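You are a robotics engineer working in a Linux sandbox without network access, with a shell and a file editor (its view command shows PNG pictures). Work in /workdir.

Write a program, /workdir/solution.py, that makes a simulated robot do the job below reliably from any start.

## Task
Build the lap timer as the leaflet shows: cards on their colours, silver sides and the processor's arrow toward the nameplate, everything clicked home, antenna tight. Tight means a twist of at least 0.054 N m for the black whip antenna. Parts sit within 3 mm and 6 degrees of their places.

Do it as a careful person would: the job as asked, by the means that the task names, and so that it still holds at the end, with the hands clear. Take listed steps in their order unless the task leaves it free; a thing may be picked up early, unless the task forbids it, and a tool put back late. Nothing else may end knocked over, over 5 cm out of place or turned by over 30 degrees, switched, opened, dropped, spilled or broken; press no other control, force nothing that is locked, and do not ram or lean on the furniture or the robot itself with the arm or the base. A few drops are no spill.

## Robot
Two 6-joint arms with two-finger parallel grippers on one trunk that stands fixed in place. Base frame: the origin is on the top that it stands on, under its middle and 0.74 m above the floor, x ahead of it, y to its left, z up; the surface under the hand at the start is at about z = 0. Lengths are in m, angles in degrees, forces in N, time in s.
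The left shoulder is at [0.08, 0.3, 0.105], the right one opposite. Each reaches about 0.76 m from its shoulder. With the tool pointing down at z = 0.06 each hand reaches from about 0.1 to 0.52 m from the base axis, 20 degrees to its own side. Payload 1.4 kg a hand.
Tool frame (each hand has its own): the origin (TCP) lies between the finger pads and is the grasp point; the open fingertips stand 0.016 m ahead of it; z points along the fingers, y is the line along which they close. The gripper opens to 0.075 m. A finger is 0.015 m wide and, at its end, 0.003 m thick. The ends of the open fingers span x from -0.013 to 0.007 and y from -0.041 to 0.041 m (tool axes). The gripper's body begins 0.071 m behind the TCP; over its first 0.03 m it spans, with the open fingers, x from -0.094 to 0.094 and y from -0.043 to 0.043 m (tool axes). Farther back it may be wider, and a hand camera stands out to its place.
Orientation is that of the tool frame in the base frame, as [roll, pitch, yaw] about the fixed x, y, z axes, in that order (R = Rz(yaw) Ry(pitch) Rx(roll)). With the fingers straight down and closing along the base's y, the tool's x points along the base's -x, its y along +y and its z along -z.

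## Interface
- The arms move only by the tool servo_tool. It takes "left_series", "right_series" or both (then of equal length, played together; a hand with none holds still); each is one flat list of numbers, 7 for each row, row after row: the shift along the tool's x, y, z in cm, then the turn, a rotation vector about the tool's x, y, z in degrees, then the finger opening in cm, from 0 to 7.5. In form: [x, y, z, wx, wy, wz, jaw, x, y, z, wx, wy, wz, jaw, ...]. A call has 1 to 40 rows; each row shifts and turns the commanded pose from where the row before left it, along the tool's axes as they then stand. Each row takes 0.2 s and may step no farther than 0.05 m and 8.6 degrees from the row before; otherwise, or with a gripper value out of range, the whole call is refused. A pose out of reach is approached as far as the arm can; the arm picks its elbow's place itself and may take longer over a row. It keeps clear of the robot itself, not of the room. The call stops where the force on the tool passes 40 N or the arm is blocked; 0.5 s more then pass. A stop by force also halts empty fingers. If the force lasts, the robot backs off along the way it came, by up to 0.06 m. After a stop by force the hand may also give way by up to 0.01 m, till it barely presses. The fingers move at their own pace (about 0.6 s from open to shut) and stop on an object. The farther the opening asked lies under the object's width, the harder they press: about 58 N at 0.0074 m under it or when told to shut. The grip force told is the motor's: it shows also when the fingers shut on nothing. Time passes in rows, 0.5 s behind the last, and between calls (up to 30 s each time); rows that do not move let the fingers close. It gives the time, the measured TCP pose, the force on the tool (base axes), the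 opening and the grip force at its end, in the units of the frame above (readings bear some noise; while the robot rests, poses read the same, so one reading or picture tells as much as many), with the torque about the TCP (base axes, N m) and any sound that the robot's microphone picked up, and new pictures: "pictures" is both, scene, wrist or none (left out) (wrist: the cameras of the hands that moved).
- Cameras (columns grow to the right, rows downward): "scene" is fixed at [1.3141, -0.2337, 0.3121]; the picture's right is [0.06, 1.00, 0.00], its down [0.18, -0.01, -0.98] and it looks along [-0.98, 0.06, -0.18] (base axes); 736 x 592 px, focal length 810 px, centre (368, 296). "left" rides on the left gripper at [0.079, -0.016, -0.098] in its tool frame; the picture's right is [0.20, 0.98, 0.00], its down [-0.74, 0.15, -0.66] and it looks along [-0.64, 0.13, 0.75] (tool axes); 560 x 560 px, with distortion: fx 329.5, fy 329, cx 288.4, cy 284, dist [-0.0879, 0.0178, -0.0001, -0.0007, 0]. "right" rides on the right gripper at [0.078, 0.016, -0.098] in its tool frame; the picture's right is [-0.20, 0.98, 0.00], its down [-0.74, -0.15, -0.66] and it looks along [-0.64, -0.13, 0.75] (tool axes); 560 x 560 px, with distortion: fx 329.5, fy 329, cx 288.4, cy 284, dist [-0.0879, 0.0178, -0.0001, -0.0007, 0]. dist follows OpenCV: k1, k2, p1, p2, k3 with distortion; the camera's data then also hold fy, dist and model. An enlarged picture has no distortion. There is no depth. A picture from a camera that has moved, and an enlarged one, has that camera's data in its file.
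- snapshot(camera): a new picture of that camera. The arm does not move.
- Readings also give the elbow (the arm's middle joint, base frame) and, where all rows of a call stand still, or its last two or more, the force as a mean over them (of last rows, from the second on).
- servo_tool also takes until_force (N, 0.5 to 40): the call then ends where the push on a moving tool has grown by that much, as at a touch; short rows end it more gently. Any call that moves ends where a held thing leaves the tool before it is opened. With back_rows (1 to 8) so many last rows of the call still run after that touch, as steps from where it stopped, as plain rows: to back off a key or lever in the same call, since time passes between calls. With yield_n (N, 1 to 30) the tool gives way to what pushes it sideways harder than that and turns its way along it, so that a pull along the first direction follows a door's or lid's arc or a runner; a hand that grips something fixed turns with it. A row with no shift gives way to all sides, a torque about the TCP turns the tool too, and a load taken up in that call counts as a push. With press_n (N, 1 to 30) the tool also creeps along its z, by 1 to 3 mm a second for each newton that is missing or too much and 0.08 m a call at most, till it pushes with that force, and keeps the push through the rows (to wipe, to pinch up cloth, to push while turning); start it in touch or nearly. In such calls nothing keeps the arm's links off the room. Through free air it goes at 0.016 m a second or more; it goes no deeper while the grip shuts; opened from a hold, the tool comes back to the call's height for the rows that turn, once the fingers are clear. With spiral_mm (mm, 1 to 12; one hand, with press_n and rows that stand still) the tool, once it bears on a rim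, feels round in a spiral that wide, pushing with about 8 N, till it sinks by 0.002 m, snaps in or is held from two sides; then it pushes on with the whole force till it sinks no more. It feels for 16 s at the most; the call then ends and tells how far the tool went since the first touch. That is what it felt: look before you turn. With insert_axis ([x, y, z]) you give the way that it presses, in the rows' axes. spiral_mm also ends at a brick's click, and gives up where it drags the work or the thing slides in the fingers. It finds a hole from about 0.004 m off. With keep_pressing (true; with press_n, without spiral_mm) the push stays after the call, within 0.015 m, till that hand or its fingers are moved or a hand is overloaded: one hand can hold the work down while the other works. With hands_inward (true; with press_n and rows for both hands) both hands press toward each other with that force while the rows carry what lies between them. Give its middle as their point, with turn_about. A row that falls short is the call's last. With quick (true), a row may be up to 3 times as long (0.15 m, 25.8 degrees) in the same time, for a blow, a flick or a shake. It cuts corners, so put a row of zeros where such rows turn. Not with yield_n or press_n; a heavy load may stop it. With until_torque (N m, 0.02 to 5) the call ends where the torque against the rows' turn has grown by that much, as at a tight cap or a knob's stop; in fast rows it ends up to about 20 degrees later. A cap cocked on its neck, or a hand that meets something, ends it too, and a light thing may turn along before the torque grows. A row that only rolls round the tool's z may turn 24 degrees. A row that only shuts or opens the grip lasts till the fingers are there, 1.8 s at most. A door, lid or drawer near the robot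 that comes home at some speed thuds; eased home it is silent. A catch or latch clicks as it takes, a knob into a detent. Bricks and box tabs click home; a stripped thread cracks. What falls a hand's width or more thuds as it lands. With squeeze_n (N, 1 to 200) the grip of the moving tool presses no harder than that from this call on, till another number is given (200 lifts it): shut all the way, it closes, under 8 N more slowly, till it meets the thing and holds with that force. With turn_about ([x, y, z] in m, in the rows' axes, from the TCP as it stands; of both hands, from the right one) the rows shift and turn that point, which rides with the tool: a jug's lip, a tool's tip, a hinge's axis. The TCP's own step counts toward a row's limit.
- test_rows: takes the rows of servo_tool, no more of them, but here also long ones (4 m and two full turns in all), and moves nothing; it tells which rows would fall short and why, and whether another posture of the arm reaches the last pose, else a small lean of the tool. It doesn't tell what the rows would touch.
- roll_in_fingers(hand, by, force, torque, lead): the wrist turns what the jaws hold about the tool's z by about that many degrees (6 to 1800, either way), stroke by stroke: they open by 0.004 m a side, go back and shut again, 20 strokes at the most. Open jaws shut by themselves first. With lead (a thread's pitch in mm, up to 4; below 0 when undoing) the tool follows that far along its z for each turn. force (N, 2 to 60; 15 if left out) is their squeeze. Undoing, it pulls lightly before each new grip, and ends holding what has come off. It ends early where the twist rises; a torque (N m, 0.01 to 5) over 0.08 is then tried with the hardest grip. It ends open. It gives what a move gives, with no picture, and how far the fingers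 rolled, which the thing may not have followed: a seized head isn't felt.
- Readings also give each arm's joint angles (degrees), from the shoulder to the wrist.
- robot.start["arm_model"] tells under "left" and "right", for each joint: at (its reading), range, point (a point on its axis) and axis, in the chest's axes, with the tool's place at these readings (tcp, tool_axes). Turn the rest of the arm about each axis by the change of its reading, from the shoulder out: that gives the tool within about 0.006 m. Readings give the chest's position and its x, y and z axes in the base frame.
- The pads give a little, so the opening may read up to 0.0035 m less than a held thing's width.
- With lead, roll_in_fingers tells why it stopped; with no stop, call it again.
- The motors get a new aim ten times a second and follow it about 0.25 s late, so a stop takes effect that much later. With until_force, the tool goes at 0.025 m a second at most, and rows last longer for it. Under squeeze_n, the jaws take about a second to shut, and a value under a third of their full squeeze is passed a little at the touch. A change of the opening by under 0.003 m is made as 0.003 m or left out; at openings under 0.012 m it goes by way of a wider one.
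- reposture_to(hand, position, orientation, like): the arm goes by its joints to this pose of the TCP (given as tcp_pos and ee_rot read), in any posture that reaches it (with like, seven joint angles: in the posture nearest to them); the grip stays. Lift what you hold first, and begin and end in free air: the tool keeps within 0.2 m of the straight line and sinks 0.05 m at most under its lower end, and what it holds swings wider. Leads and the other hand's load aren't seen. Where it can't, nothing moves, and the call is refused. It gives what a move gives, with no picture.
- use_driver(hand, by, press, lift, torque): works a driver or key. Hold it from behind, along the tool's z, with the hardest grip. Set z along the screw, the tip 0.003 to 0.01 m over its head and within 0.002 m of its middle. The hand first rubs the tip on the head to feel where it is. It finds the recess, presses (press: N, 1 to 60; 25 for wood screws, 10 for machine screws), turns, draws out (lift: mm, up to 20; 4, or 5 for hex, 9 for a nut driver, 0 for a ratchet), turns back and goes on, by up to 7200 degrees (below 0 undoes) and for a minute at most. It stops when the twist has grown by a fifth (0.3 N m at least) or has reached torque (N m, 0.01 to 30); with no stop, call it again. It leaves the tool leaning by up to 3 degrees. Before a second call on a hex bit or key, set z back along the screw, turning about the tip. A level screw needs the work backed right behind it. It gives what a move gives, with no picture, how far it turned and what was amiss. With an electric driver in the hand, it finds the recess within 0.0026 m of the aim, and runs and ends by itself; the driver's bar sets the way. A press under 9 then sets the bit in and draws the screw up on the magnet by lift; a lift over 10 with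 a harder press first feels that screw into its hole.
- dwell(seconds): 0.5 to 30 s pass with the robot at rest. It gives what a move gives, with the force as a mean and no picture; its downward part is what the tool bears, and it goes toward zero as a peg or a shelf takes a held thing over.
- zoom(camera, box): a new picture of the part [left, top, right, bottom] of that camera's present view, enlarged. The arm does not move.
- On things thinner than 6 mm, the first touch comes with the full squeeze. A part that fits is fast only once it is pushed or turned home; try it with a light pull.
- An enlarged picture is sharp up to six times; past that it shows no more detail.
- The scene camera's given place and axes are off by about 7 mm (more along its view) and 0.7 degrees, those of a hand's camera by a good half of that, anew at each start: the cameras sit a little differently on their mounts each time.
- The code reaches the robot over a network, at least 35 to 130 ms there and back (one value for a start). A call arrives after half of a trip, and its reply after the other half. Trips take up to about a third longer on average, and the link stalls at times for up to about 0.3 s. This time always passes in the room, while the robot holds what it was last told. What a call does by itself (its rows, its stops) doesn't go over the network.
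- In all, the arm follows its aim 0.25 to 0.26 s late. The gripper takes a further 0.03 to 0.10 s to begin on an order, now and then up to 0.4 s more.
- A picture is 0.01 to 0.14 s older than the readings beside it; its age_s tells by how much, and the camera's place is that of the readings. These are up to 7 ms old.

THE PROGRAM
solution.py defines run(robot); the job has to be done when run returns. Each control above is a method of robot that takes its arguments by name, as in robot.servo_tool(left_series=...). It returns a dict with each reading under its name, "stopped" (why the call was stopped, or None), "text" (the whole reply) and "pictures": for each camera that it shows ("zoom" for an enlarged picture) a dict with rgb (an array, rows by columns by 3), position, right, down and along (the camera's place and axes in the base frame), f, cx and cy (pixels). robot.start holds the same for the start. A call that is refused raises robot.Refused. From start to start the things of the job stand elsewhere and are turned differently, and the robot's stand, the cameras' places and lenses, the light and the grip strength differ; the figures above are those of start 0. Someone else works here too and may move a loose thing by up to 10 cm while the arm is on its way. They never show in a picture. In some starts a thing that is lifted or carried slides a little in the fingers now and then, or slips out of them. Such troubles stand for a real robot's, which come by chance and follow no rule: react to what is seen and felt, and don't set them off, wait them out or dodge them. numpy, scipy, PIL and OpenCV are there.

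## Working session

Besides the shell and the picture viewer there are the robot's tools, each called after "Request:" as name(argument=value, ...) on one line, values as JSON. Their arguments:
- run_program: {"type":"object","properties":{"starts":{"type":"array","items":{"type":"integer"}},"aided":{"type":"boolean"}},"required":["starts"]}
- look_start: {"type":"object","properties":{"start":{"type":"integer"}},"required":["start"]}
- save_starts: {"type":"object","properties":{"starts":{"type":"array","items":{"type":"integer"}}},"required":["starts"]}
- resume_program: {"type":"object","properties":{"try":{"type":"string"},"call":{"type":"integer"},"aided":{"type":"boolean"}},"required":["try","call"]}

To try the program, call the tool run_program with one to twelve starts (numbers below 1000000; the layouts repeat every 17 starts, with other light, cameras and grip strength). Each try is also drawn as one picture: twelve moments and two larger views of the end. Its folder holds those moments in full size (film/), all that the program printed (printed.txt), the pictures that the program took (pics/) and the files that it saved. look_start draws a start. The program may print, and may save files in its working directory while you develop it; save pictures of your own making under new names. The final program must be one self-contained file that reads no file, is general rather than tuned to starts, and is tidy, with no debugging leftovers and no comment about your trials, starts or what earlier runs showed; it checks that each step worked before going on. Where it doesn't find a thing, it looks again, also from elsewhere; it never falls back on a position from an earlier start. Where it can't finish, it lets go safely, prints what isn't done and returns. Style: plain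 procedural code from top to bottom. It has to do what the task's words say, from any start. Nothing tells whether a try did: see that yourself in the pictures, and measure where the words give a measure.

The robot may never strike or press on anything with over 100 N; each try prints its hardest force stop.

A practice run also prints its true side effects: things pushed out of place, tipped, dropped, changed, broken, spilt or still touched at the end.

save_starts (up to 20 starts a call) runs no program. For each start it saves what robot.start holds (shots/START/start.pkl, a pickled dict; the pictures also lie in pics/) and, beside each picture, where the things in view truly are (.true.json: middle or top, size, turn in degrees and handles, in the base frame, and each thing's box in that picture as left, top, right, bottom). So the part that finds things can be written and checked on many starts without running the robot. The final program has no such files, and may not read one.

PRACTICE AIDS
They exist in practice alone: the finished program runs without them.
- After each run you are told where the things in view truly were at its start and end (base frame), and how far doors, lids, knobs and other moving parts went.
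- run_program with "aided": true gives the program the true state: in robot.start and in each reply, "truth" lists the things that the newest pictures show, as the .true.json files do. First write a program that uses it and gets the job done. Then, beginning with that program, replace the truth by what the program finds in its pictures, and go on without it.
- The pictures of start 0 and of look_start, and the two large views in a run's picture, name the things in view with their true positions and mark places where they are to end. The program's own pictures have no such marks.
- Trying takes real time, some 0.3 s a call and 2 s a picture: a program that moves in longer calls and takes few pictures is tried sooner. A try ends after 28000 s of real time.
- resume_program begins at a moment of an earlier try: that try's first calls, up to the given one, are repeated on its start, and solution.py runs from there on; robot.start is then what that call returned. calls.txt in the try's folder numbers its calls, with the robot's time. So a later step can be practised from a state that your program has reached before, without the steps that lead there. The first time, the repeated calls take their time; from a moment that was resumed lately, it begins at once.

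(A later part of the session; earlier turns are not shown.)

```bash
cd /workdir/src; wc -l *.py; cat a_geometry.py
```

```text
   384 a_geometry.py
   372 b_vision.py
   211 c_motion.py
   206 d_plan.py
   151 dbg.py
   351 e_steps.py
     6 ed.py
  1524 main.py
     9 probe.py
    20 t_cal.py
    45 t_card.py
    53 t_chain.py
    13 t_click.py
    16 t_cmp.py
    15 t_cover.py
    29 t_dims.py
    28 t_find.py
    58 t_fit.py
    28 t_hand.py
    30 t_hand2.py
    10 t_map.py
    84 t_plan.py
    19 t_rect.py
    45 t_survey.py
     6 t_when.py
    16 t_wire.py
  3729 total
"""Builds the lap timer with the right arm, guided by the camera on its hand.

Lengths are in m and angles in degrees; only the tables of shapes are written in mm.
A pose is a 4x4 matrix, and most helpers take whole arrays of poses.
All that the program knows about the robot and the table is kept in the namespace `w`.
A step that finds something amiss raises RuntimeError and is then taken up again.
"""
from itertools import product
from types import SimpleNamespace

import cv2
import numpy as np
from numpy.linalg import inv, norm
from scipy import ndimage, sparse
from scipy.sparse.csgraph import dijkstra
from scipy.spatial import ConvexHull
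from scipy.spatial.transform import Rotation

X, Y, Z = range(3)
MM = 0.001


# ---------------------------------------------------------------------------------------- poses

def shift(x=0.0, y=0.0, z=0.0):
    offset = np.stack(np.broadcast_arrays(x, y, z), -1)
    T = np.tile(np.eye(4), offset.shape[:-1] + (1, 1))
    T[..., :3, 3] = offset
    return T


def spin(axis, angle):
    angle = np.radians(angle)
    T = shift(np.zeros(angle.shape))
    i, j = (axis + 1) % 3, (axis + 2) % 3
    T[..., i, i] = T[..., j, j] = np.cos(angle)
    T[..., j, i], T[..., i, j] = np.sin(angle), -np.sin(angle)
    return T


def frame(position, axes):
    T = shift(*position)
    T[:3, :3] = axes
    return T


def apply(T, points):
    return points @ T[..., :3, :3].swapaxes(-1, -2) + T[..., None, :3, 3]


def twist(T):
    """A pose as six numbers: its shift and its rotation vector."""
    return np.r_[T[:3, 3], Rotation.from_matrix(T[:3, :3]).as_rotvec(degrees=True)]


def untwist(x):
    return frame(x[:3], Rotation.from_rotvec(x[3:], degrees=True).as_matrix())


def adjoint(T):
    """Carries small twists from the frame T into the frame in which T is given."""
    R = T[:3, :3]
    return np.block([[R, np.radians(np.cross(T[:3, 3], R.T).T)], [np.zeros((3, 3)), R]])


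def heading(T):
    return np.degrees(np.arctan2(T[..., 1, 0], T[..., 0, 0]))


def slant(T):
    """How far a pose's z axis leans from upright."""
    return np.degrees(np.arccos(np.clip(T[..., 2, 2], -1, 1)))


def level(T):
    return shift(T[0, 3], T[1, 3]) @ spin(Z, heading(T))


# ------------------------------------------------------------------------------------------ arm

SHOULDER = np.array([0.06, -0.3, 0.105])
REACH_OUT, UPPER_ARM, FOREARM, CRANK, WRIST = 0.02, 0.264, 0.2523, 13.77, 0.074
TOOL = shift(0.044, 0, 0.1663)
LOWEST = np.array([-148, -88, 26, -88, 2, -118])
HIGHEST = np.array([173, 118, 175, 88, 178, 118])


def links(q):
    """The frames of the elbow, the wrist and the tool at the joint angles q."""
    q = np.moveaxis(q, -1, 0)
    shoulder = shift(*SHOULDER) @ spin(Z, q[0]) @ shift(REACH_OUT) @ spin(Y, q[1])
    elbow = shoulder @ shift(z=UPPER_ARM) @ spin(Y, q[2] - CRANK)
    wrist = elbow @ shift(z=FOREARM) @ spin(Y, q[3] + CRANK)
    return elbow, wrist, wrist @ shift(z=WRIST) @ spin(X, q[4] - 90) @ spin(Z, q[5]) @ TOOL


def tool_at(q):
    return links(q)[2]


def joints(T):
    """The joint angles for a tool pose; out of reach, the elbow comes out straight."""
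    x, y, z = np.moveaxis((T @ inv(TOOL))[..., :3, 3] - SHOULDER, -1, 0)
    pan = np.arctan2(y, x)
    R = spin(Z, -np.degrees(pan)) @ T
    pitch = np.arctan2(R[..., 0, 2], R[..., 2, 2]) % (2 * np.pi)
    out, up = np.hypot(x, y) - REACH_OUT - WRIST * np.sin(pitch), z - WRIST * np.cos(pitch)
    bend = np.arccos(np.clip((out**2 + up**2 - UPPER_ARM**2 - FOREARM**2) / (2 * UPPER_ARM * FOREARM), -1, 1))
    lift = np.arctan2(out, up) - np.arctan2(FOREARM * np.sin(bend), UPPER_ARM + FOREARM * np.cos(bend))
    q = [pan, lift, bend, pitch - lift - bend,
         np.arccos(np.clip(R[..., 1, 2], -1, 1)), np.arctan2(R[..., 1, 0], R[..., 1, 1])]
    return np.degrees(np.stack(q, -1)) + (0, 0, CRANK, -CRANK, 0, 0)


def slack(T):
    """How many degrees the joints keep from their limits at a tool pose."""
    q = joints(T)
    return np.minimum(q - LOWEST, HIGHEST - q).min(-1)


def polar(T):
    """Distance and bearing of a pose from the shoulder, seen from above."""
    x, y = T[..., 0, 3] - SHOULDER[0], T[..., 1, 3] - SHOULDER[1]
    return np.hypot(x, y), np.degrees(np.arctan2(y, x))


def downward(yaw, lean=0):
    """The tool pointing down, its fingers leaning toward the direction yaw."""
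    return spin(Z, yaw) @ spin(Y, 180 - np.asarray(lean))


def within_reach(T):
    """The tool pose T, leaned outward no more than the wrist's range demands."""
    outward = shift(*T[:3, 3]) @ spin(Z, polar(T)[1])
    options = outward @ spin(Y, -np.arange(0, 40, 1.5)) @ inv(outward) @ T
    return options[np.argmax(np.minimum(slack(options), 3))]


# --------------------------------------------------------------------------------------- shapes

def solid(corners, paint):
    points = np.array(corners, float) * MM
    return SimpleNamespace(points=points, planes=np.unique(ConvexHull(points).equations.round(7), axis=0), paint=paint)


def block(centre, size, heights, paint, bevel=0.0):
    centre, half = np.array([*centre, np.mean(heights)]), np.array([*size, np.ptp(heights)]) / 2
    return solid([centre + (half - cut) * sign
                  for sign in product((-1, 1), repeat=3) for cut in bevel * (1 - np.eye(3))], paint)


def cone(centre, radii, heights, paint, sides=16):
    angles = np.arange(sides) * 2 * np.pi / sides
    return solid([(centre[0] + r * np.sin(a), centre[1] + r * np.cos(a), z)
                  for r, z in zip(radii, heights) for a in angles], paint)


def decal(corners, height, paint):
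    return solid([(x, y, z) for x, y in corners for z in (height - 0.02, height + 0.03)], paint)


def patch(centre, size, height, paint):
    return decal(centre + np.array(list(product((-0.5, 0.5), repeat=2))) * size, height, paint)


def moved(T, solids):
    back = inv(T)
    return [SimpleNamespace(points=apply(T, s.points), planes=s.planes @ back, paint=s.paint) for s in solids]


def corners(solids):
    return np.vstack([s.points for s in solids])


def middle(name, T):
    return apply(T, corners(SHAPES[name])).mean(-2)


def grounded(name, T):
    """A pose, raised or lowered until the thing touches the table."""
    return shift(z=-apply(T, corners(SHAPES[name]))[..., 2].min(-1)) @ T


def grid(solids, step):
    """Points that fill the box around some solids."""
    low, high = corners(solids).min(0), corners(solids).max(0)
    return np.array(list(product(*(np.linspace(a, b, int((b - a) / step) + 2) for a, b in zip(low, high)))))


def card(colour):
    return [block((0, 1.9), (27.75, 4), (6.3, 31), colour, 0.3), block((0, 0), (27.85, 8), (30.2, 36), colour, 0.5),
            block((0, -2.05), (25.9, 3.9), (6.3, 28.9), 'silver'), block((0, 0), (21, 2), (0, 6.3), 'silver'),
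            *moved(spin(X, 90), [patch((0, 18.5), (18, 9), 4, 'white'), patch((0, 19), (15, 3.1), 4.06, 'black')])]


def hand_shape(opening):
    """The fingers' four sections on either side, from the tips up, and then the gripper's body."""
    cuts = [(16, -5.1, 5.3, 0.3, 3), (6.2, -12.8, 5.75, -0.1, 4.5), (-12, -28.7, 6.35, 0.6, 7.3),
            (-25, -40, 6.35, 1.2, 13), (-45, -94, 6.35, 3, 27), (-62, -94, 8, 3, 40)]
    fingers = [solid([(x, side * (opening / MM / 2 + y), z) for z, back, front, inner, outer in pair
                      for x, y in ((back, inner), (back, inner + 2), (front, inner), (front, outer))], 'hidden')
               for pair in zip(cuts, cuts[1:]) for side in (-1, 1)]
    return fingers + [block((-42, 0), (104, 96), (-160, -60), 'hidden')]


# Each thing's frame lies at the middle of its foot. The base has its nameplate toward -y and the
# antenna toward +x; a part that sits right in it is turned the same way.
SLOTS = {'red': (-70, 19), 'blue': (-24, 19), 'yellow': (-24, -19), 'green': (-70, -19)}
PORT, STUD = (81.1, -26.05), (81.1, 24.1)
LEAFLET_FACE = shift(0, -0.0965) @ spin(X, 60)
SHAPES = {
    'base': [
        *(patch((x, y - 1.55), (38.1, 25.15), 23, colour) for colour, (x, y) in SLOTS.items()),
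        *(block(slot, (29.6, 9.6), (23, 29.8), 'black') for slot in SLOTS.values()),
        block((0, 0), (210, 100), (0, 15.6), 'grey', 1.9),
        solid([(-23 + i * (71.5 - cut), j * (40.5 - cut), z) for i, j in product((-1, 1), repeat=2)
               for cut, z in ((0, 15.6), (0, 19.85), (2.5, 23))], 'dark'),
        block((26, 0), (13.2, 50), (23, 29.8), 'black'), decal([(18.9, -31), (33.3, -31), (26.1, -37.1)], 23, 'white'),
        *(patch((26.1 + side * 16.3, 0), (0.64, 59.6), 23, 'white') for side in (-1, 1)),
        *(patch((26.1, side * 29.8), (32.6, 0.64), 23, 'white') for side in (-1, 1)),
        block(PORT, (18.4, 11), (15.6, 26), 'black'),
        cone(STUD, (3.3, 3.3), (15.6, 24.5), 'yellow'), cone(STUD, (5.75, 5.75), (15.6, 18.2), 'yellow', 6)],
    'card stand': [block((0, 0), (200, 40), (0, 6), 'dark', 1.2),
                   *(block((x, 0), (31, 10.6), (6, 12.6), 'black') for x in (-75, -25, 25, 75))],
    'parts stand': [block((0, 0), (200, 66), (0, 6.1), 'dark', 1.2), block((-5, 0), (19.5, 12.2), (6.1, 18), 'black'),
                    block((58, 0), (13.6, 51.5), (6.1, 12.9), 'black')],
    'leaflet': [
        *moved(LEAFLET_FACE, [
            *(patch((119 + 0.69 * x, 48 + 0.69 * y), (27, 18), 0.2, colour)
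              for colour, (x, y) in zip(SLOTS, ((-91, 19), (-46, 19), (-46, -19), (-91, -19)))),
            patch((103, 48.5), (144, 69), 0.1, 'dark'),
            decal([(-159, 47), (-140, 74), (-42, 42), (-55, 12)], 0.1, 'dark'),
            decal([(-196, 218), (-183, 245), (-104, 222), (-115, 197)], 0.1, 'dark')]),
        solid([(x, y, z) for x in (-210, 210) for y, z in ((-96.5, 0), (56.5, 265), (96.5, 0))], 'white')],
    **{colour + ' card': card(colour) for colour in SLOTS},
    'processor': [block((0, 0), (29.8, 56), (5.9, 10.1), 'purple', 0.2), block((0, 6), (30, 35.7), (10.1, 20), 'black'),
                  decal([(-8.2, -15), (8.2, -15), (0, -26.4)], 10.1, 'white'), block((0, 0), (4.6, 44), (0, 5.9), 'black')],
    'cover': [block((0, 0), (55.3, 13.2), (50.9, 70.1), 'teal', 1.9), block((0, 0), (148.9, 88.2), (0, 50.9), 'clear'),
              *(block((0, side * 44.8), (152.5, 0.7), (0, 5.4), 'rim') for side in (-1, 1)),
              *(block((side * 75.9, 0), (0.7, 90.3), (0, 5.4), 'rim') for side in (-1, 1))],
    'log stick': [block((0, 0), (17.5, 8.8), (11.5, 45), 'orange', 1.15), block((0, 0), (12, 4.5), (0, 11.5), 'silver')],
    'antenna': [cone((0, 0), (5.56, 3.9), (20.3, 106), 'black'), cone((0, 0), (8.05, 8.05), (0, 20.3), 'black')]}
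FLAT = ('leaflet', 'base', 'card stand', 'parts stand')
LARGE = (*FLAT, 'cover')  # only these tell by how much the arm's readings are turned
STANDS = {'green card': ('card stand', 25, 7), 'red card': ('card stand', -25, 7), 'blue card': ('card stand', 75, 7),
          'yellow card': ('card stand', -75, 7), 'log stick': ('parts stand', -5, 7), 'antenna': ('parts stand', -68, 6)}
MAST_AND_SHOULDER = [cone((0, 0), (55, 40), (0, 100), 'hidden'), cone(SHOULDER[:2] / MM, (70, 70), (0, 120), 'hidden'),
                     *moved(shift(z=0.09) @ spin(Y, -15), [cone((0, 0), (28, 28), (0, 600), 'hidden')])]
IDLE_HAND = [block((0, 0), (210, 100), (-260, 20), 'hidden')]


def pinch(point, yaw, width, merit=1.0, bite=6, steepest=180):
    """Grasps that close on a point along the direction yaw, at all leans, with the tips `bite` beyond the point.

    Each is the tool's pose on the thing, the thing's width there, and how true a hold it gives.
    """
    return [(shift(*np.array(point) * MM) @ downward(yaw + flip, lean) @ shift(z=(bite - 16) * MM), width * MM, merit)
            for flip, lean in product((0, 180), np.arange(-steepest, steepest + 1, 7.5))]


def part(seat, entry, pinches, rests, falls=(), turns=(0,), spare=16):
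    """entry: how deep it goes in; rests: how it may be laid on the table, as turns about x and y; falls: how else it may
    come to lie; turns: how it may be turned in its seat; spare: how much wider than the part the fingers open."""
    grasps, widths, merits = map(np.array, zip(*pinches))
    lies = np.array([spin(X, a) @ spin(Y, b) for a, b in (*rests, *falls)])
    return SimpleNamespace(seats=shift(*np.array(seat) * MM) @ spin(Z, turns), entry=entry * MM, grasps=grasps, widths=widths,
                           merits=merits, rests=lies[:len(rests)], lies=lies, spare=spare * MM)


# The parts, in the leaflet's order.
ON_FACE, ON_EDGE = [(90, 0), (-90, 0)], [(0, 90), (0, -90)]
PARTS = {
    **{colour + ' card': part((*slot, 24.5), 5.3, pinch((0, 0, 30), 0, 8) + pinch((0, 0, 30), 90, 28, 0.7)
                              + pinch((0, 0, 28), 90, 28, 0.4, 0), ON_FACE, [*ON_EDGE, (180, 0)])
       for colour, slot in SLOTS.items()},
    'processor': part((26, 0, 24.2), 5.6, pinch((0, 4, 13), 90, 30) + pinch((0, 6, 20.5), 90, 30, 0.6)
                      + pinch((0, 6, 20.5), 0, 35.7, 0.7) + pinch((0, 0, 10.5), 0, 56, 0.4),
                      [(0, 0), *ON_EDGE, (180, 0)], [(0, 25), (0, -25)]),
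    'cover': part((-23, 0, 15.6), 7.4, pinch((0, 0, 62), 0, 13.3) + pinch((0, 0, 62), 90, 55.3, 0.7),
                  [(0, 0)], ON_FACE, (0, 180)),
    'log stick': part((*PORT, 17.7), 8.3, pinch((0, 0, 39), 0, 8.8) + pinch((0, 0, 39), 90, 17.5, 0.7)
                      + pinch((0, 0, 36), 90, 17.5, 0.4, 0), ON_FACE, ON_EDGE),
    'antenna': part((*STUD, 19.5), 7.5, [grasp for yaw in (0, 45, 90, 135) for grasp in pinch((0, 0, 56), yaw, 9.6)]
                    + pinch((0, 0, 56), 90, 9.6, 0.5, 2.5), [(92.8, 0)], (), np.arange(0, 360, 30), 36)}
BASE_GRASPS, BASE_WIDTHS, _ = map(np.array, zip(*(
    grasp for *point, yaw, width in
    [(26, 0, 30.5, 90, 13.2), (26, 0, 30.5, 0, 50), (*PORT, 25, 0, 11), (-23, 0, 78, 0, 13.3), (-23, 0, 78, 90, 55.3),
     *((*slot, z, yaw, width) for z in (30.5, 31.7) for slot in SLOTS.values() for yaw, width in ((0, 9.6), (90, 29.6)))]
    for grasp in pinch(point, yaw, width, steepest=60))))

# The hand as balls (x, y, z, radius); those of a finger move out with the opening.
FINGER = [(x, r, z, r) for z, r, row in (
    (14, 2, (-3, 3)), (9, 2.5, (-8, -2, 3)), (3, 3, (-12, -5, 2)), (-5, 4, (-19, -9, 1)), (-14, 5, (-26, -13, 0)),
    (-25, 8, (-34, -17, -1)), (-37, 12, (-60, -40, -20, -3)), (-52, 18, (-82, -56, -30, -6))) for x in row]
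BODY = [*((x, y, -85, 36) for x in (-68, -20) for y in (-22, 22)), (-44, 0, -125, 52), (-44, 0, -170, 50),
        (87, 18, -108, 26), (45, 10, -112, 28)]
BALLS = np.array(FINGER + [(x, -y, z, r) for x, y, z, r in FINGER] + BODY) * MM
SPREAD = np.outer(np.repeat([0.5, -0.5, 0], [len(FINGER), len(FINGER), len(BODY)]), (0, 1, 0, 0))


def placed(T, balls):
    centres = apply(T, balls[..., :3])
    return np.concatenate([centres, np.broadcast_to(balls[..., 3:], centres.shape[:-1] + (1,))], -1)


def specks(points):
    return np.c_[points, np.zeros(len(points))]


def hand_balls(T, opening):
    return placed(T, BALLS + np.asarray(opening)[..., None, None] * SPREAD)


def forearm_balls(q):
    return placed(links(q)[0], np.array([(0, 0, share * FOREARM, 0.04) for share in (0.1, 0.4, 0.7, 1)]))


def clearance(balls, solids, enough):
    """The least distance of each set of balls from the solids, told up to `enough`."""
    flat = balls.reshape(-1, 4)
    gaps = np.full(len(flat), enough)
    low, high = (flat[:, :3] - flat[:, 3:] - enough).T.copy(), (flat[:, :3] + flat[:, 3:] + enough).T.copy()
    for s in solids:
        near = np.flatnonzero(((low < s.points.max(0)[:, None]) & (high > s.points.min(0)[:, None])).all(0))
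        distance = (flat[near, :3] @ s.planes[:, :3].T + s.planes[:, 3]).max(1) - flat[near, 3]
        gaps[near] = np.minimum(gaps[near], distance)
    return gaps.reshape(balls.shape[:-1]).min(-1)


def headroom(balls):
    """The least height of each set of balls over the table."""
    return (balls[..., 2] - balls[..., 3]).min(-1)


# -------------------------------------------------------------------------- what is known so far

def read_pose(reply, hand='right'):
    return frame(reply[hand + '_tcp_pos'], Rotation.from_euler('xyz', reply[hand + '_ee_rot'], degrees=True).as_matrix())


def unrolled(T):
    """The frame of the arm's last link before the roll; in it, the readings' error changes least."""
    return T @ shift(-TOOL[0, 3]) @ spin(Z, -joints(T)[..., 5])


def corrected(T, error):
    link = unrolled(T)
    return link @ error @ inv(link) @ T


def tool_pose(w):
    """Where the tool truly is, as far as the pictures have shown."""
    return corrected(w.reading, w.error)


def pose_of(w, name):
    if name == 'table':
        return np.eye(4)
    if name == 'hand':
        return tool_pose(w)
    return pose_of(w, w.carrier[name]) @ w.local[name]


def assign(w, name, carrier, T):
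    w.carrier[name], w.local[name] = carrier, inv(pose_of(w, carrier)) @ T


def riders(w, name):
    return [other for other, carrier in w.carrier.items() if carrier == name]


def assembly(w, name):
    """A thing with all that it carries, in its own frame."""
    return SHAPES[name] + [s for rider in riders(w, name) for s in moved(w.local[rider], SHAPES[rider])]


def surroundings(w, *left_out):
    """All that has been found, but for the things named and what they carry."""
    names = [name for name, carrier in w.carrier.items()
             if name not in left_out and carrier not in left_out and (carrier in w.carrier or carrier not in FLAT)]
    return (MAST_AND_SHOULDER + moved(read_pose(w.reply, 'left'), IDLE_HAND)
            + [s for name in names for s in moved(pose_of(w, name), SHAPES[name])])
```

```bash
cd /workdir/src; cat b_vision.py
```

```text
# --------------------------------------------------------------------------------------- seeing

HUES = {'red': (-2, 13, 0.22), 'orange': (19, 10, 0.3), 'yellow': (47, 14, 0.25), 'green': (130, 28, 0.17),
        'teal': (184, 16, 0.2), 'blue': (220, 15, 0.27), 'purple': (270, 24, 0.22)}  # hue, its leeway, saturation
GREYS = {'black': 0, 'dark': 0.5, 'grey': 2, 'white': 3, 'table': 3}
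GOOD_FIT = 0.45


def camera_pose(shot):
    return untwist(twist(frame(shot['position'], np.transpose([shot['right'], shot['down'], shot['along']]))))


def table_colour(rgb):
    pixels = rgb[::4, ::4].reshape(-1, 3).astype(float)
    bright = pixels.mean(1)
    return np.median(pixels[(np.ptp(pixels, axis=1) < 0.3 * bright) & (bright > 0.7 * np.percentile(bright, 97))], 0)


def picture(w, points=None, margin=0.0):
    """A picture of some points with a margin around them, or of all in view, with a map for each colour.

    'shade' is the map of light once more, for edges of which either side may be the lighter one;
    'tint' is the faint blue-green of the clear cover.
    """
    lens = w.lens
    size = lens['rgb'].shape[0]
    centre, half = np.full(2, size / 2), size / 2
    if points is not None:
        seen = apply(inv(tool_pose(w) @ w.mount), points)
        rays = np.clip(seen[:, :2] / np.maximum(seen[:, 2:], 0.02), -1.1, 1.1)
        r2 = (rays**2).sum(1, keepdims=True)
        pixels = rays * (1 + lens['dist'][0] * r2 + lens['dist'][1] * r2**2) * lens['f'] + (lens['cx'], lens['cy'])
        pixels = np.clip(pixels, 0, size)
        half = np.clip(np.ptp(pixels, axis=0).max() / 2 + 4 + margin / norm(seen.mean(0)) * lens['f'], size / 12, half)
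        centre = np.clip((pixels.min(0) + pixels.max(0)) / 2, half, size - half)
    shot = w.robot.zoom(camera='right', box=[int(edge) for edge in (*(centre - half), *(centre + half))])['pictures']['zoom']
    w.reading = camera_pose(shot) @ inv(camera_pose(lens)) @ w.first_reading
    rgb = cv2.GaussianBlur((shot['rgb'] * w.white.mean() / w.white).astype(np.float32), (0, 0), 0.7)
    hue = cv2.cvtColor(rgb, cv2.COLOR_RGB2HSV)[..., 0]
    saturation = np.ptp(rgb, axis=2) / (rgb.max(2) + 20)
    maps = {name: np.clip((saturation - least) / 0.1 + 0.5, 0, 1)
            * np.clip((leeway - np.abs((hue - own + 180) % 360 - 180)) / 5 + 0.5, 0, 1)
            for name, (own, leeway, least) in HUES.items()}
    maps['light'] = maps['shade'] = np.log((rgb.mean(2) + 10) / np.float32(w.white.mean() + 10))
    tint = np.log((rgb[..., 1] + rgb[..., 2] + 20) / (2 * rgb[..., 0] + 20))
    maps['tint'] = 25 * cv2.GaussianBlur(np.clip(tint, -0.04, 0.12), (0, 0), 1)
    return SimpleNamespace(rgb=rgb, maps=maps, f=shot['f'], centre=np.array([shot['cx'], shot['cy']]),
                           reading=w.reading, camera=tool_pose(w) @ w.mount,
                           hand=moved(inv(w.mount), hand_shape(w.reply['right_finger_gap'])))


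def project(view, points):
    return points[..., :2] / points[..., 2:] * view.f + view.centre


def sight_lines(view, pixels):
    return np.c_[(pixels - view.centre) / view.f, np.ones(len(pixels))]


def sample(image, pixels):
    return cv2.remap(image, pixels.astype(np.float32), None, cv2.INTER_LINEAR, borderMode=cv2.BORDER_REPLICATE)


def cast(view, scene, pixels, see_through=None):
    """Which solid of a scene, given in the camera's frame, shows at each pixel (-1: none), and how far off."""
    rays = sight_lines(view, pixels)
    hit, depth = np.full(len(rays), -1), np.full(len(rays), np.inf)
    for index, s in enumerate(scene):
        along = rays @ s.planes[:, :3].T
        crossing = -s.planes[:, 3] / np.where(along == 0, 1e-12, along)
        enter, leave = np.where(along < 0, crossing, 0).max(1), np.where(along >= 0, crossing, np.inf).min(1)
        nearer = (enter < leave) & (enter < depth) & (s.paint != see_through)
        hit[nearer], depth[nearer] = index, enter[nearer]
    return hit, depth


def backdrop(view, solids):
    """The hand and those of the solids that come into a picture, in the camera's frame."""
    edge = sight_lines(view, np.array([(0, 0), view.rgb.shape[1::-1]]))[:, :2]

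    def in_view(p):
        return ((p[:, :2] > edge[0] * p[:, 2:]).any(0) & (p[:, :2] < edge[1] * p[:, 2:]).any(0)).all()

    return [s for s in view.hand + moved(inv(view.camera), solids) if in_view(s.points)]


def contrast(inside, outside):
    """The map in which the edge between two paints shows, and by what factor the step is to be taken."""
    if inside in ('clear', 'rim'):
        return 'tint', int(outside in GREYS)
    if inside in HUES and inside != outside:
        return inside, 1
    if outside in HUES and inside != outside:
        return outside, -1
    if inside in GREYS and outside in GREYS:
        return 'light', 2 * np.sign(GREYS[inside] - GREYS[outside])
    return 'shade', 2 * (outside != 'hidden')


def outline(view, T, solids, others, step):
    """Points on the edges that a thing at T should show, with their pixels, normals and contrasts."""
    own = moved(inv(view.camera) @ T, solids)
    scene = own + others
    points, normals, owner = [np.zeros((0, 3))], [np.zeros((0, 2))], []
    for index, s in enumerate(own):
        if s.points[:, 2].min() < 0.02:
            continue
        pixels = project(view, s.points)
        a = cv2.convexHull(pixels.astype(np.float32), returnPoints=False)[:, 0]
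        b = np.roll(a, -1)
        sides = pixels[b] - pixels[a]
        length = norm(sides, axis=1)
        ends = np.r_[0, np.cumsum(length)]
        at = np.arange(step / 2, ends[-1], step)
        k = np.searchsorted(ends, at) - 1
        t = (at - ends[k]) / length[k] * s.points[a[k], 2]
        t = (t / (t + (ends[k + 1] - at) / length[k] * s.points[b[k], 2]))[:, None]
        points.append(s.points[a[k]] * (1 - t) + s.points[b[k]] * t)
        normals.append(sides[k, ::-1] * (1, -1) / length[k, None])
        owner += [index] * len(k)
    points, normals, owner = np.vstack(points), np.vstack(normals), np.array(owner, int)
    pixels = project(view, points)
    shown = ((pixels > 4) & (pixels < view.rgb.shape[0] - 5)).all(1)
    points, normals, owner, pixels = points[shown], normals[shown], owner[shown], pixels[shown]
    paints = np.array([s.paint for s in scene] + ['table'])
    (inner, inner_depth), (outer, outer_depth) = (cast(view, scene, pixels + d * normals, 'clear') for d in (-1.5, 2.5))
    behind_pane = cast(view, [s for s in scene if s.paint == 'clear'], pixels)[1] < points[:, 2] - 2 * MM
    depth = points[:, 2]
    contrasts = [contrast(a, b) for a, b in zip(paints[owner], paints[outer])]
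    cues, factors = np.array([c for c, _ in contrasts], str), np.array([f for _, f in contrasts], float)
    keep = ((paints[inner] == paints[np.where(paints[owner] == 'clear', outer, owner)])
            & ((paints[outer] != paints[owner]) | (outer >= len(own))) & (factors != 0)
            & (outer_depth > depth * (1 - 6 / view.f) - MM)
            & (inner_depth > depth - np.where(inner == owner, 0.03, 2 * MM)))
    return SimpleNamespace(points=apply(inv(T) @ view.camera, points[keep]), pixels=pixels[keep], normals=normals[keep],
                           cues=cues[keep], factors=factors[keep], depth=depth[keep],
                           faint=((cues == 'shade') | behind_pane | (cues == 'tint') & (outer >= 0))[keep])


def edge_offsets(view, edges, reach):
    """How far along its normal each edge truly lies, in pixels, and whether it shows at all."""
    steps = np.arange(-reach - 4, reach + 5)
    lines = edges.pixels[:, None] + edges.normals[:, None] * steps[:, None]
    profile = np.zeros(lines.shape[:2])
    for cue in set(edges.cues):
        these = edges.cues == cue
        profile[these] = sample(view.maps[cue], lines[these]) * edges.factors[these, None]
    drop = (profile[:, 2:-6] + profile[:, 3:-5] - profile[:, 5:-3] - profile[:, 6:-2]) / 2
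    drop = np.where((edges.cues == 'shade')[:, None], np.abs(drop), drop)
    best = np.argmax(np.tanh(drop) * (1 - 0.4 * (steps[4:-4] / reach)**2), 1)
    every = np.arange(len(best))
    window = every[:, None], best[:, None] + np.arange(1, 8)
    rgb = sample(view.rgb, lines)[window]
    across = rgb[:, :1] - rgb[:, -1:]
    share = np.clip(((rgb - rgb[:, -1:]) * across).sum(2) / ((across**2).sum(2) + 1e-3), 0, 1)
    share = np.where((edges.cues == 'tint')[:, None], profile[window], share)
    slope = np.maximum(share[:, :-1] - share[:, 1:], 0)**2 + 1e-9
    return best - reach + slope @ (np.arange(6) - 2.5) / slope.sum(1), drop[every, best] > 0.3


def slide(view, T, solids, others, span):
    """Shifts a thing across the picture, by up to span, to where its edges agree best; also tells how well."""
    edges = outline(view, T, solids, others, 9)
    if len(edges.points) < 8:
        return T, 0.0
    scale = np.median(edges.depth) / view.f
    stride = max(2, int(span / scale / 10))
    offsets = np.array(list(product(np.arange(-10, 11) * stride, repeat=2)))
    score = np.zeros(len(offsets))
    for cue in set(edges.cues) - {'shade'}:
        these = edges.cues == cue
        blurred = cv2.blur(view.maps[cue], (stride | 1, stride | 1))
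        inner, outer = (sample(blurred, (edges.pixels[these] + d * edges.normals[these])[:, None] + offsets)
                        for d in (-stride, stride))
        score += np.tanh((inner - outer) * edges.factors[these, None]).sum(0)
    best = np.argmax(score * (1 - 0.1 * (offsets**2).sum(1) / (10 * stride)**2))
    return shift(*view.camera[:3, :2] @ offsets[best] * scale) @ T, score[best] / ((edges.cues != 'shade').sum() + 10)


def agreement(view, T, solids, others):
    """What share of the edges of a thing at T lie on edges in the picture; faint ones that don't show count less."""
    edges = outline(view, T, solids, others, 5)
    if len(edges.points) < 12:
        return 0.0
    offsets, shown = edge_offsets(view, edges, 4)
    close = shown & (np.abs(offsets) < np.maximum(np.where(edges.cues == 'tint', 2.5, 1.5), 0.3 * MM * view.f / edges.depth))
    return close.sum() / (np.where(edges.faint & ~shown, 0.25, 1).sum() + 15)


def fit(view, T, solids, others, expected, leeway):
    """Moves a thing from T until its edges lie on those in the picture; also tells their agreement.

    The columns of leeway are the twists by which it may well differ from the expected pose.
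    """
    prior = inv(leeway @ leeway.T + np.diag([1e-9] * 3 + [1e-3] * 3))
    for reach in (20, 9, 4):
        edges = outline(view, T, solids, others, 5)
        if len(edges.points) < 12:
            return T, 0.0
        offsets, shown = edge_offsets(view, edges, reach)
        if shown.sum() < 12:
            return T, 0.0
        points, normals = edges.points[shown], edges.normals[shown]
        goal = ((edges.pixels * edges.normals).sum(1) + offsets)[shown]
        for turn in range(6):
            relative = inv(view.camera) @ T
            seen = apply(relative, points)
            miss = goal - (project(view, seen) * normals).sum(1)
            slope = np.c_[normals, -(normals * seen[:, :2]).sum(1) / seen[:, 2]] * view.f / seen[:, 2:] @ relative[:3, :3]
            slope = np.c_[slope, np.radians(np.cross(points, slope))]
            noise = max(0.6, 1.2 * np.median(np.abs(miss)), (reach - 4) * 0.6 * 0.7**turn)
            weighted = slope.T / (1 + (miss / noise)**2)**2 / (3 * noise)**2
            T = T @ untwist(np.linalg.solve(weighted @ slope + prior, weighted @ miss + prior @ twist(inv(T) @ expected)))
    return T, agreement(view, T, solids, others)


def leeway(w, name, T, doubt):
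    """By what twists a thing may seem to differ from T: six for its own moves, then six for the arm's error."""
    at_tool = adjoint(inv(T) @ tool_pose(w))
    if w.carrier.get(name) == 'hand':
        return np.c_[at_tool * np.array([1, 0.5, 1, 300, 1500, 300]) * doubt, np.zeros((6, 6))]
    if name in FLAT:
        own = np.array([1, 1, 0, 0, 0, 400]) * doubt
    elif w.carrier.get(name) in FLAT:
        own = np.array([0.25, 0.25, 1, 600, 600, 600]) * doubt
    else:
        tip = min(doubt * (300 if name == 'cover' else 1000), 12)
        own = np.array([doubt, doubt, doubt / 2, tip, tip, min(doubt * 1000, 12)])
    arm = np.array([6 * MM] * 3 + [1.5] * 3) * w.drift
    if name not in LARGE:
        own[3:], arm[3:] = np.hypot(own[3:], arm[3:]), 0
    return np.c_[adjoint(frame((0, 0, 0), T[:3, :3].T)) * own, at_tool * arm]


def resting(name, T, turn):
    """The poses in which a part at T would lie flat on the table, turning by less than so many degrees."""
    poses = [level(T @ inv(lie)) @ lie for lie in PARTS[name].lies if slant(T @ inv(lie)) < turn]
    return [grounded(name, shift(*middle(name, T) - middle(name, flat)) @ flat) for flat in poses]


def settled(w, name, T):
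    """A part's pose, put right onto the table where nothing is under it, and flat where it is nearly so."""
    down = next(iter(resting(name, T, 3)), grounded(name, T))
    free = clearance(specks(apply(down, grid(SHAPES[name], 0.02))), surroundings(w, name), MM) > -2 * MM
    return down if free else T


def register(w, name, expected, seen, leeways):
    """Takes in a sighting: shares the surprise between the thing's place and the arm's error."""
    carrier = w.carrier.get(name, 'table')
    if carrier == 'hand':
        assign(w, name, carrier, seen)
        return
    shares = np.linalg.pinv(leeways) @ twist(inv(expected) @ seen)
    T = seen @ untwist(-leeways[:, 6:] @ shares[6:])
    if carrier == 'table':
        T = level(T) if name in FLAT else settled(w, name, T)
    change = T @ inv(seen) if name in LARGE else shift(*middle(name, T) - middle(name, seen))
    link = unrolled(w.reading)
    w.error = inv(link) @ change @ tool_pose(w) @ inv(w.reading) @ link
    w.drift = 0.15 if name in FLAT else max(0.15, 0.6 * w.drift)
    assign(w, name, carrier, T)


def stray(w, name, doubt):
    """How far from where it is believed a thing may show."""
    if w.carrier[name] == 'hand':
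        return 2.5 * doubt
    return 2.5 * doubt + w.drift * (0.012 + 0.05 * norm((pose_of(w, name) - tool_pose(w))[:3, 3]))


def variants(w, view, name):
    """A thing's believed pose, and others from which to try a fit: nearer and farther, or tipped."""
    T = pose_of(w, name)
    if name in FLAT or w.carrier[name] in FLAT and name != 'antenna':
        return shift(*np.outer(view.camera[:3, 2], (0, -7, 7, -14, 14)) * MM) @ T
    if w.carrier[name] == 'hand':
        pivot, turns = tool_pose(w) @ shift(z=0.01), spin(Y, (0, -12, 12, -25, 25, -45, 45))
    else:
        angles = (-4, 4) if name == 'cover' else (-18, 18)
        pivot, turns = level(T) @ shift(z=T[2, 3]), np.r_[[np.eye(4)], spin(X, angles), spin(Y, angles)]
    return pivot @ turns @ inv(pivot) @ T


def measure(w, view, name, doubt):
    """Measures a thing that should be within about `doubt` of where it is believed; tells whether it is there."""
    def fit_near(start, expected, leeways, bonus):
        start, _ = slide(view, start, solids, others, stray(w, name, doubt))
        seen, quality = fit(view, start, solids, others, expected, leeways)
        results.append((seen, quality + bonus))

    view.camera = tool_pose(w) @ w.mount
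    T, solids = pose_of(w, name), assembly(w, name)
    others, leeways = backdrop(view, surroundings(w, name)), leeway(w, name, T, doubt)
    results = [fit(view, T, solids, others, T, leeways)]
    if w.carrier[name] == 'hand':  # it counts as having slipped only where that fits clearly better
        results.append((T, agreement(view, T, solids, others) + 0.06))
    if results[0][1] < 0.75:
        fit_near(T, T, leeways, 0)
    if w.carrier[name] == 'table' and name == 'processor':  # it rocks on its connector
        for start in resting(name, T, 30):
            fit_near(start, start, leeways, 0.02)
    for start in variants(w, view, name):
        if max(quality for _, quality in results) < 0.65:
            fit_near(start, start, 4 * leeways, -0.1)
    seen, quality = max(results, key=lambda result: result[1])
    if quality >= GOOD_FIT:
        register(w, name, T, seen, leeways)
    return quality >= GOOD_FIT


def look(w, name, doubt=1 * MM, focus=None):
    """Measures a thing in a new picture of it, or of some points on it."""
    points = apply(pose_of(w, name), corners(assembly(w, name)) if focus is None else focus)
    return measure(w, picture(w, points, stray(w, name, doubt)), name, doubt)


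def attitudes(name):
    """All ways in which a thing may stand or lie on the table."""
    lies = [np.eye(4)]
    if name in PARTS:
        lies += [lie for lie in PARTS[name].lies if slant(lie) > 1]
    if name == 'processor':
        lies += [*spin(X, (-45, -20, 20, 45)), *spin(Y, (-48, 48))]
    if name == 'cover':
        lies += [*spin(X, (-20, 20)), *spin(Y, (-20, 20))]
    yaws = np.arange(0, 180 if name == 'cover' else 360, 10 if name in FLAT else 15)
    return grounded(name, (spin(Z, yaws)[:, None] @ np.array(lies)).reshape(-1, 4, 4))


def spots(view, mark, others):
    """Sight lines to the blobs that could be a certain solid on the table, the likeliest first."""
    mask = view.maps[mark.paint] > 0.5 if mark.paint in HUES else view.maps['light'] < -0.7
    count, _, stats, middles = cv2.connectedComponentsWithStats(cv2.morphologyEx(
        mask.astype(np.uint8), cv2.MORPH_CLOSE, np.ones((5, 5), np.uint8)))
    hit, behind = cast(view, others, middles[1:])
    rays = sight_lines(view, middles[1:]) @ view.camera[:3, :3].T
    depth = (mark.points[:, 2].mean() - view.camera[2, 3]) / np.minimum(rays[:, 2], -1e-3)
    size = np.sqrt(stats[1:, cv2.CC_STAT_AREA] / np.prod(np.sort(np.ptp(mark.points, axis=0))[1:])) * depth / view.f
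    reach = norm((view.camera[:3, 3] + rays * depth[:, None] - SHOULDER)[:, :2], axis=1)
    likely = (size > 0.25) & (size < 1.7) & (reach < 0.95) & (stats[1:, cv2.CC_STAT_AREA] > 12)
    likely &= (depth < behind + 0.05) & ~np.isin(np.array([s.paint for s in others] + ['table'])[hit], ['hidden', mark.paint])
    return rays[likely][np.argsort(np.abs(size[likely] - 0.8))][:4]


def find(w, name, overview):
    """Looks for a thing anywhere in the present view; tells whether it has been found."""
    solids, known = assembly(w, name), surroundings(w, name)
    mark = next((s for s in solids if s.paint in HUES), solids[0])
    poses = attitudes(name)
    marks = apply(poses, mark.points).mean(1)
    for ray in spots(overview, mark, backdrop(overview, known)):
        eye = overview.camera[:3, 3]
        offsets = eye + ray * ((marks[:, 2:] - eye[2]) / ray[2]) - marks
        guesses = shift(*offsets.T) @ poses
        view = picture(w, apply(guesses, corners(solids)).reshape(-1, 3), 0.01)
        others = backdrop(view, known)
        trials = sorted((slide(view, T, solids, others, 0.02) for T in guesses), key=lambda trial: -trial[1])
        results = []
        for T, _ in trials[:4]:
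            T = level(T) if name in FLAT else T
            leeways = leeway(w, name, T, 0.025)
            results.append((T, leeways, *fit(view, T, solids, others, T, leeways)))
        T, leeways, seen, quality = max(results, key=lambda result: result[3])
        unhidden, whole = (len(outline(view, seen, solids, scene, 9).points) for scene in (others, []))
        if quality * min(1, 1.5 * unhidden / (whole + 1)) > GOOD_FIT + 0.1:
            w.carrier[name] = 'table'
            register(w, name, T, seen, leeways)
            return True
    return False
```

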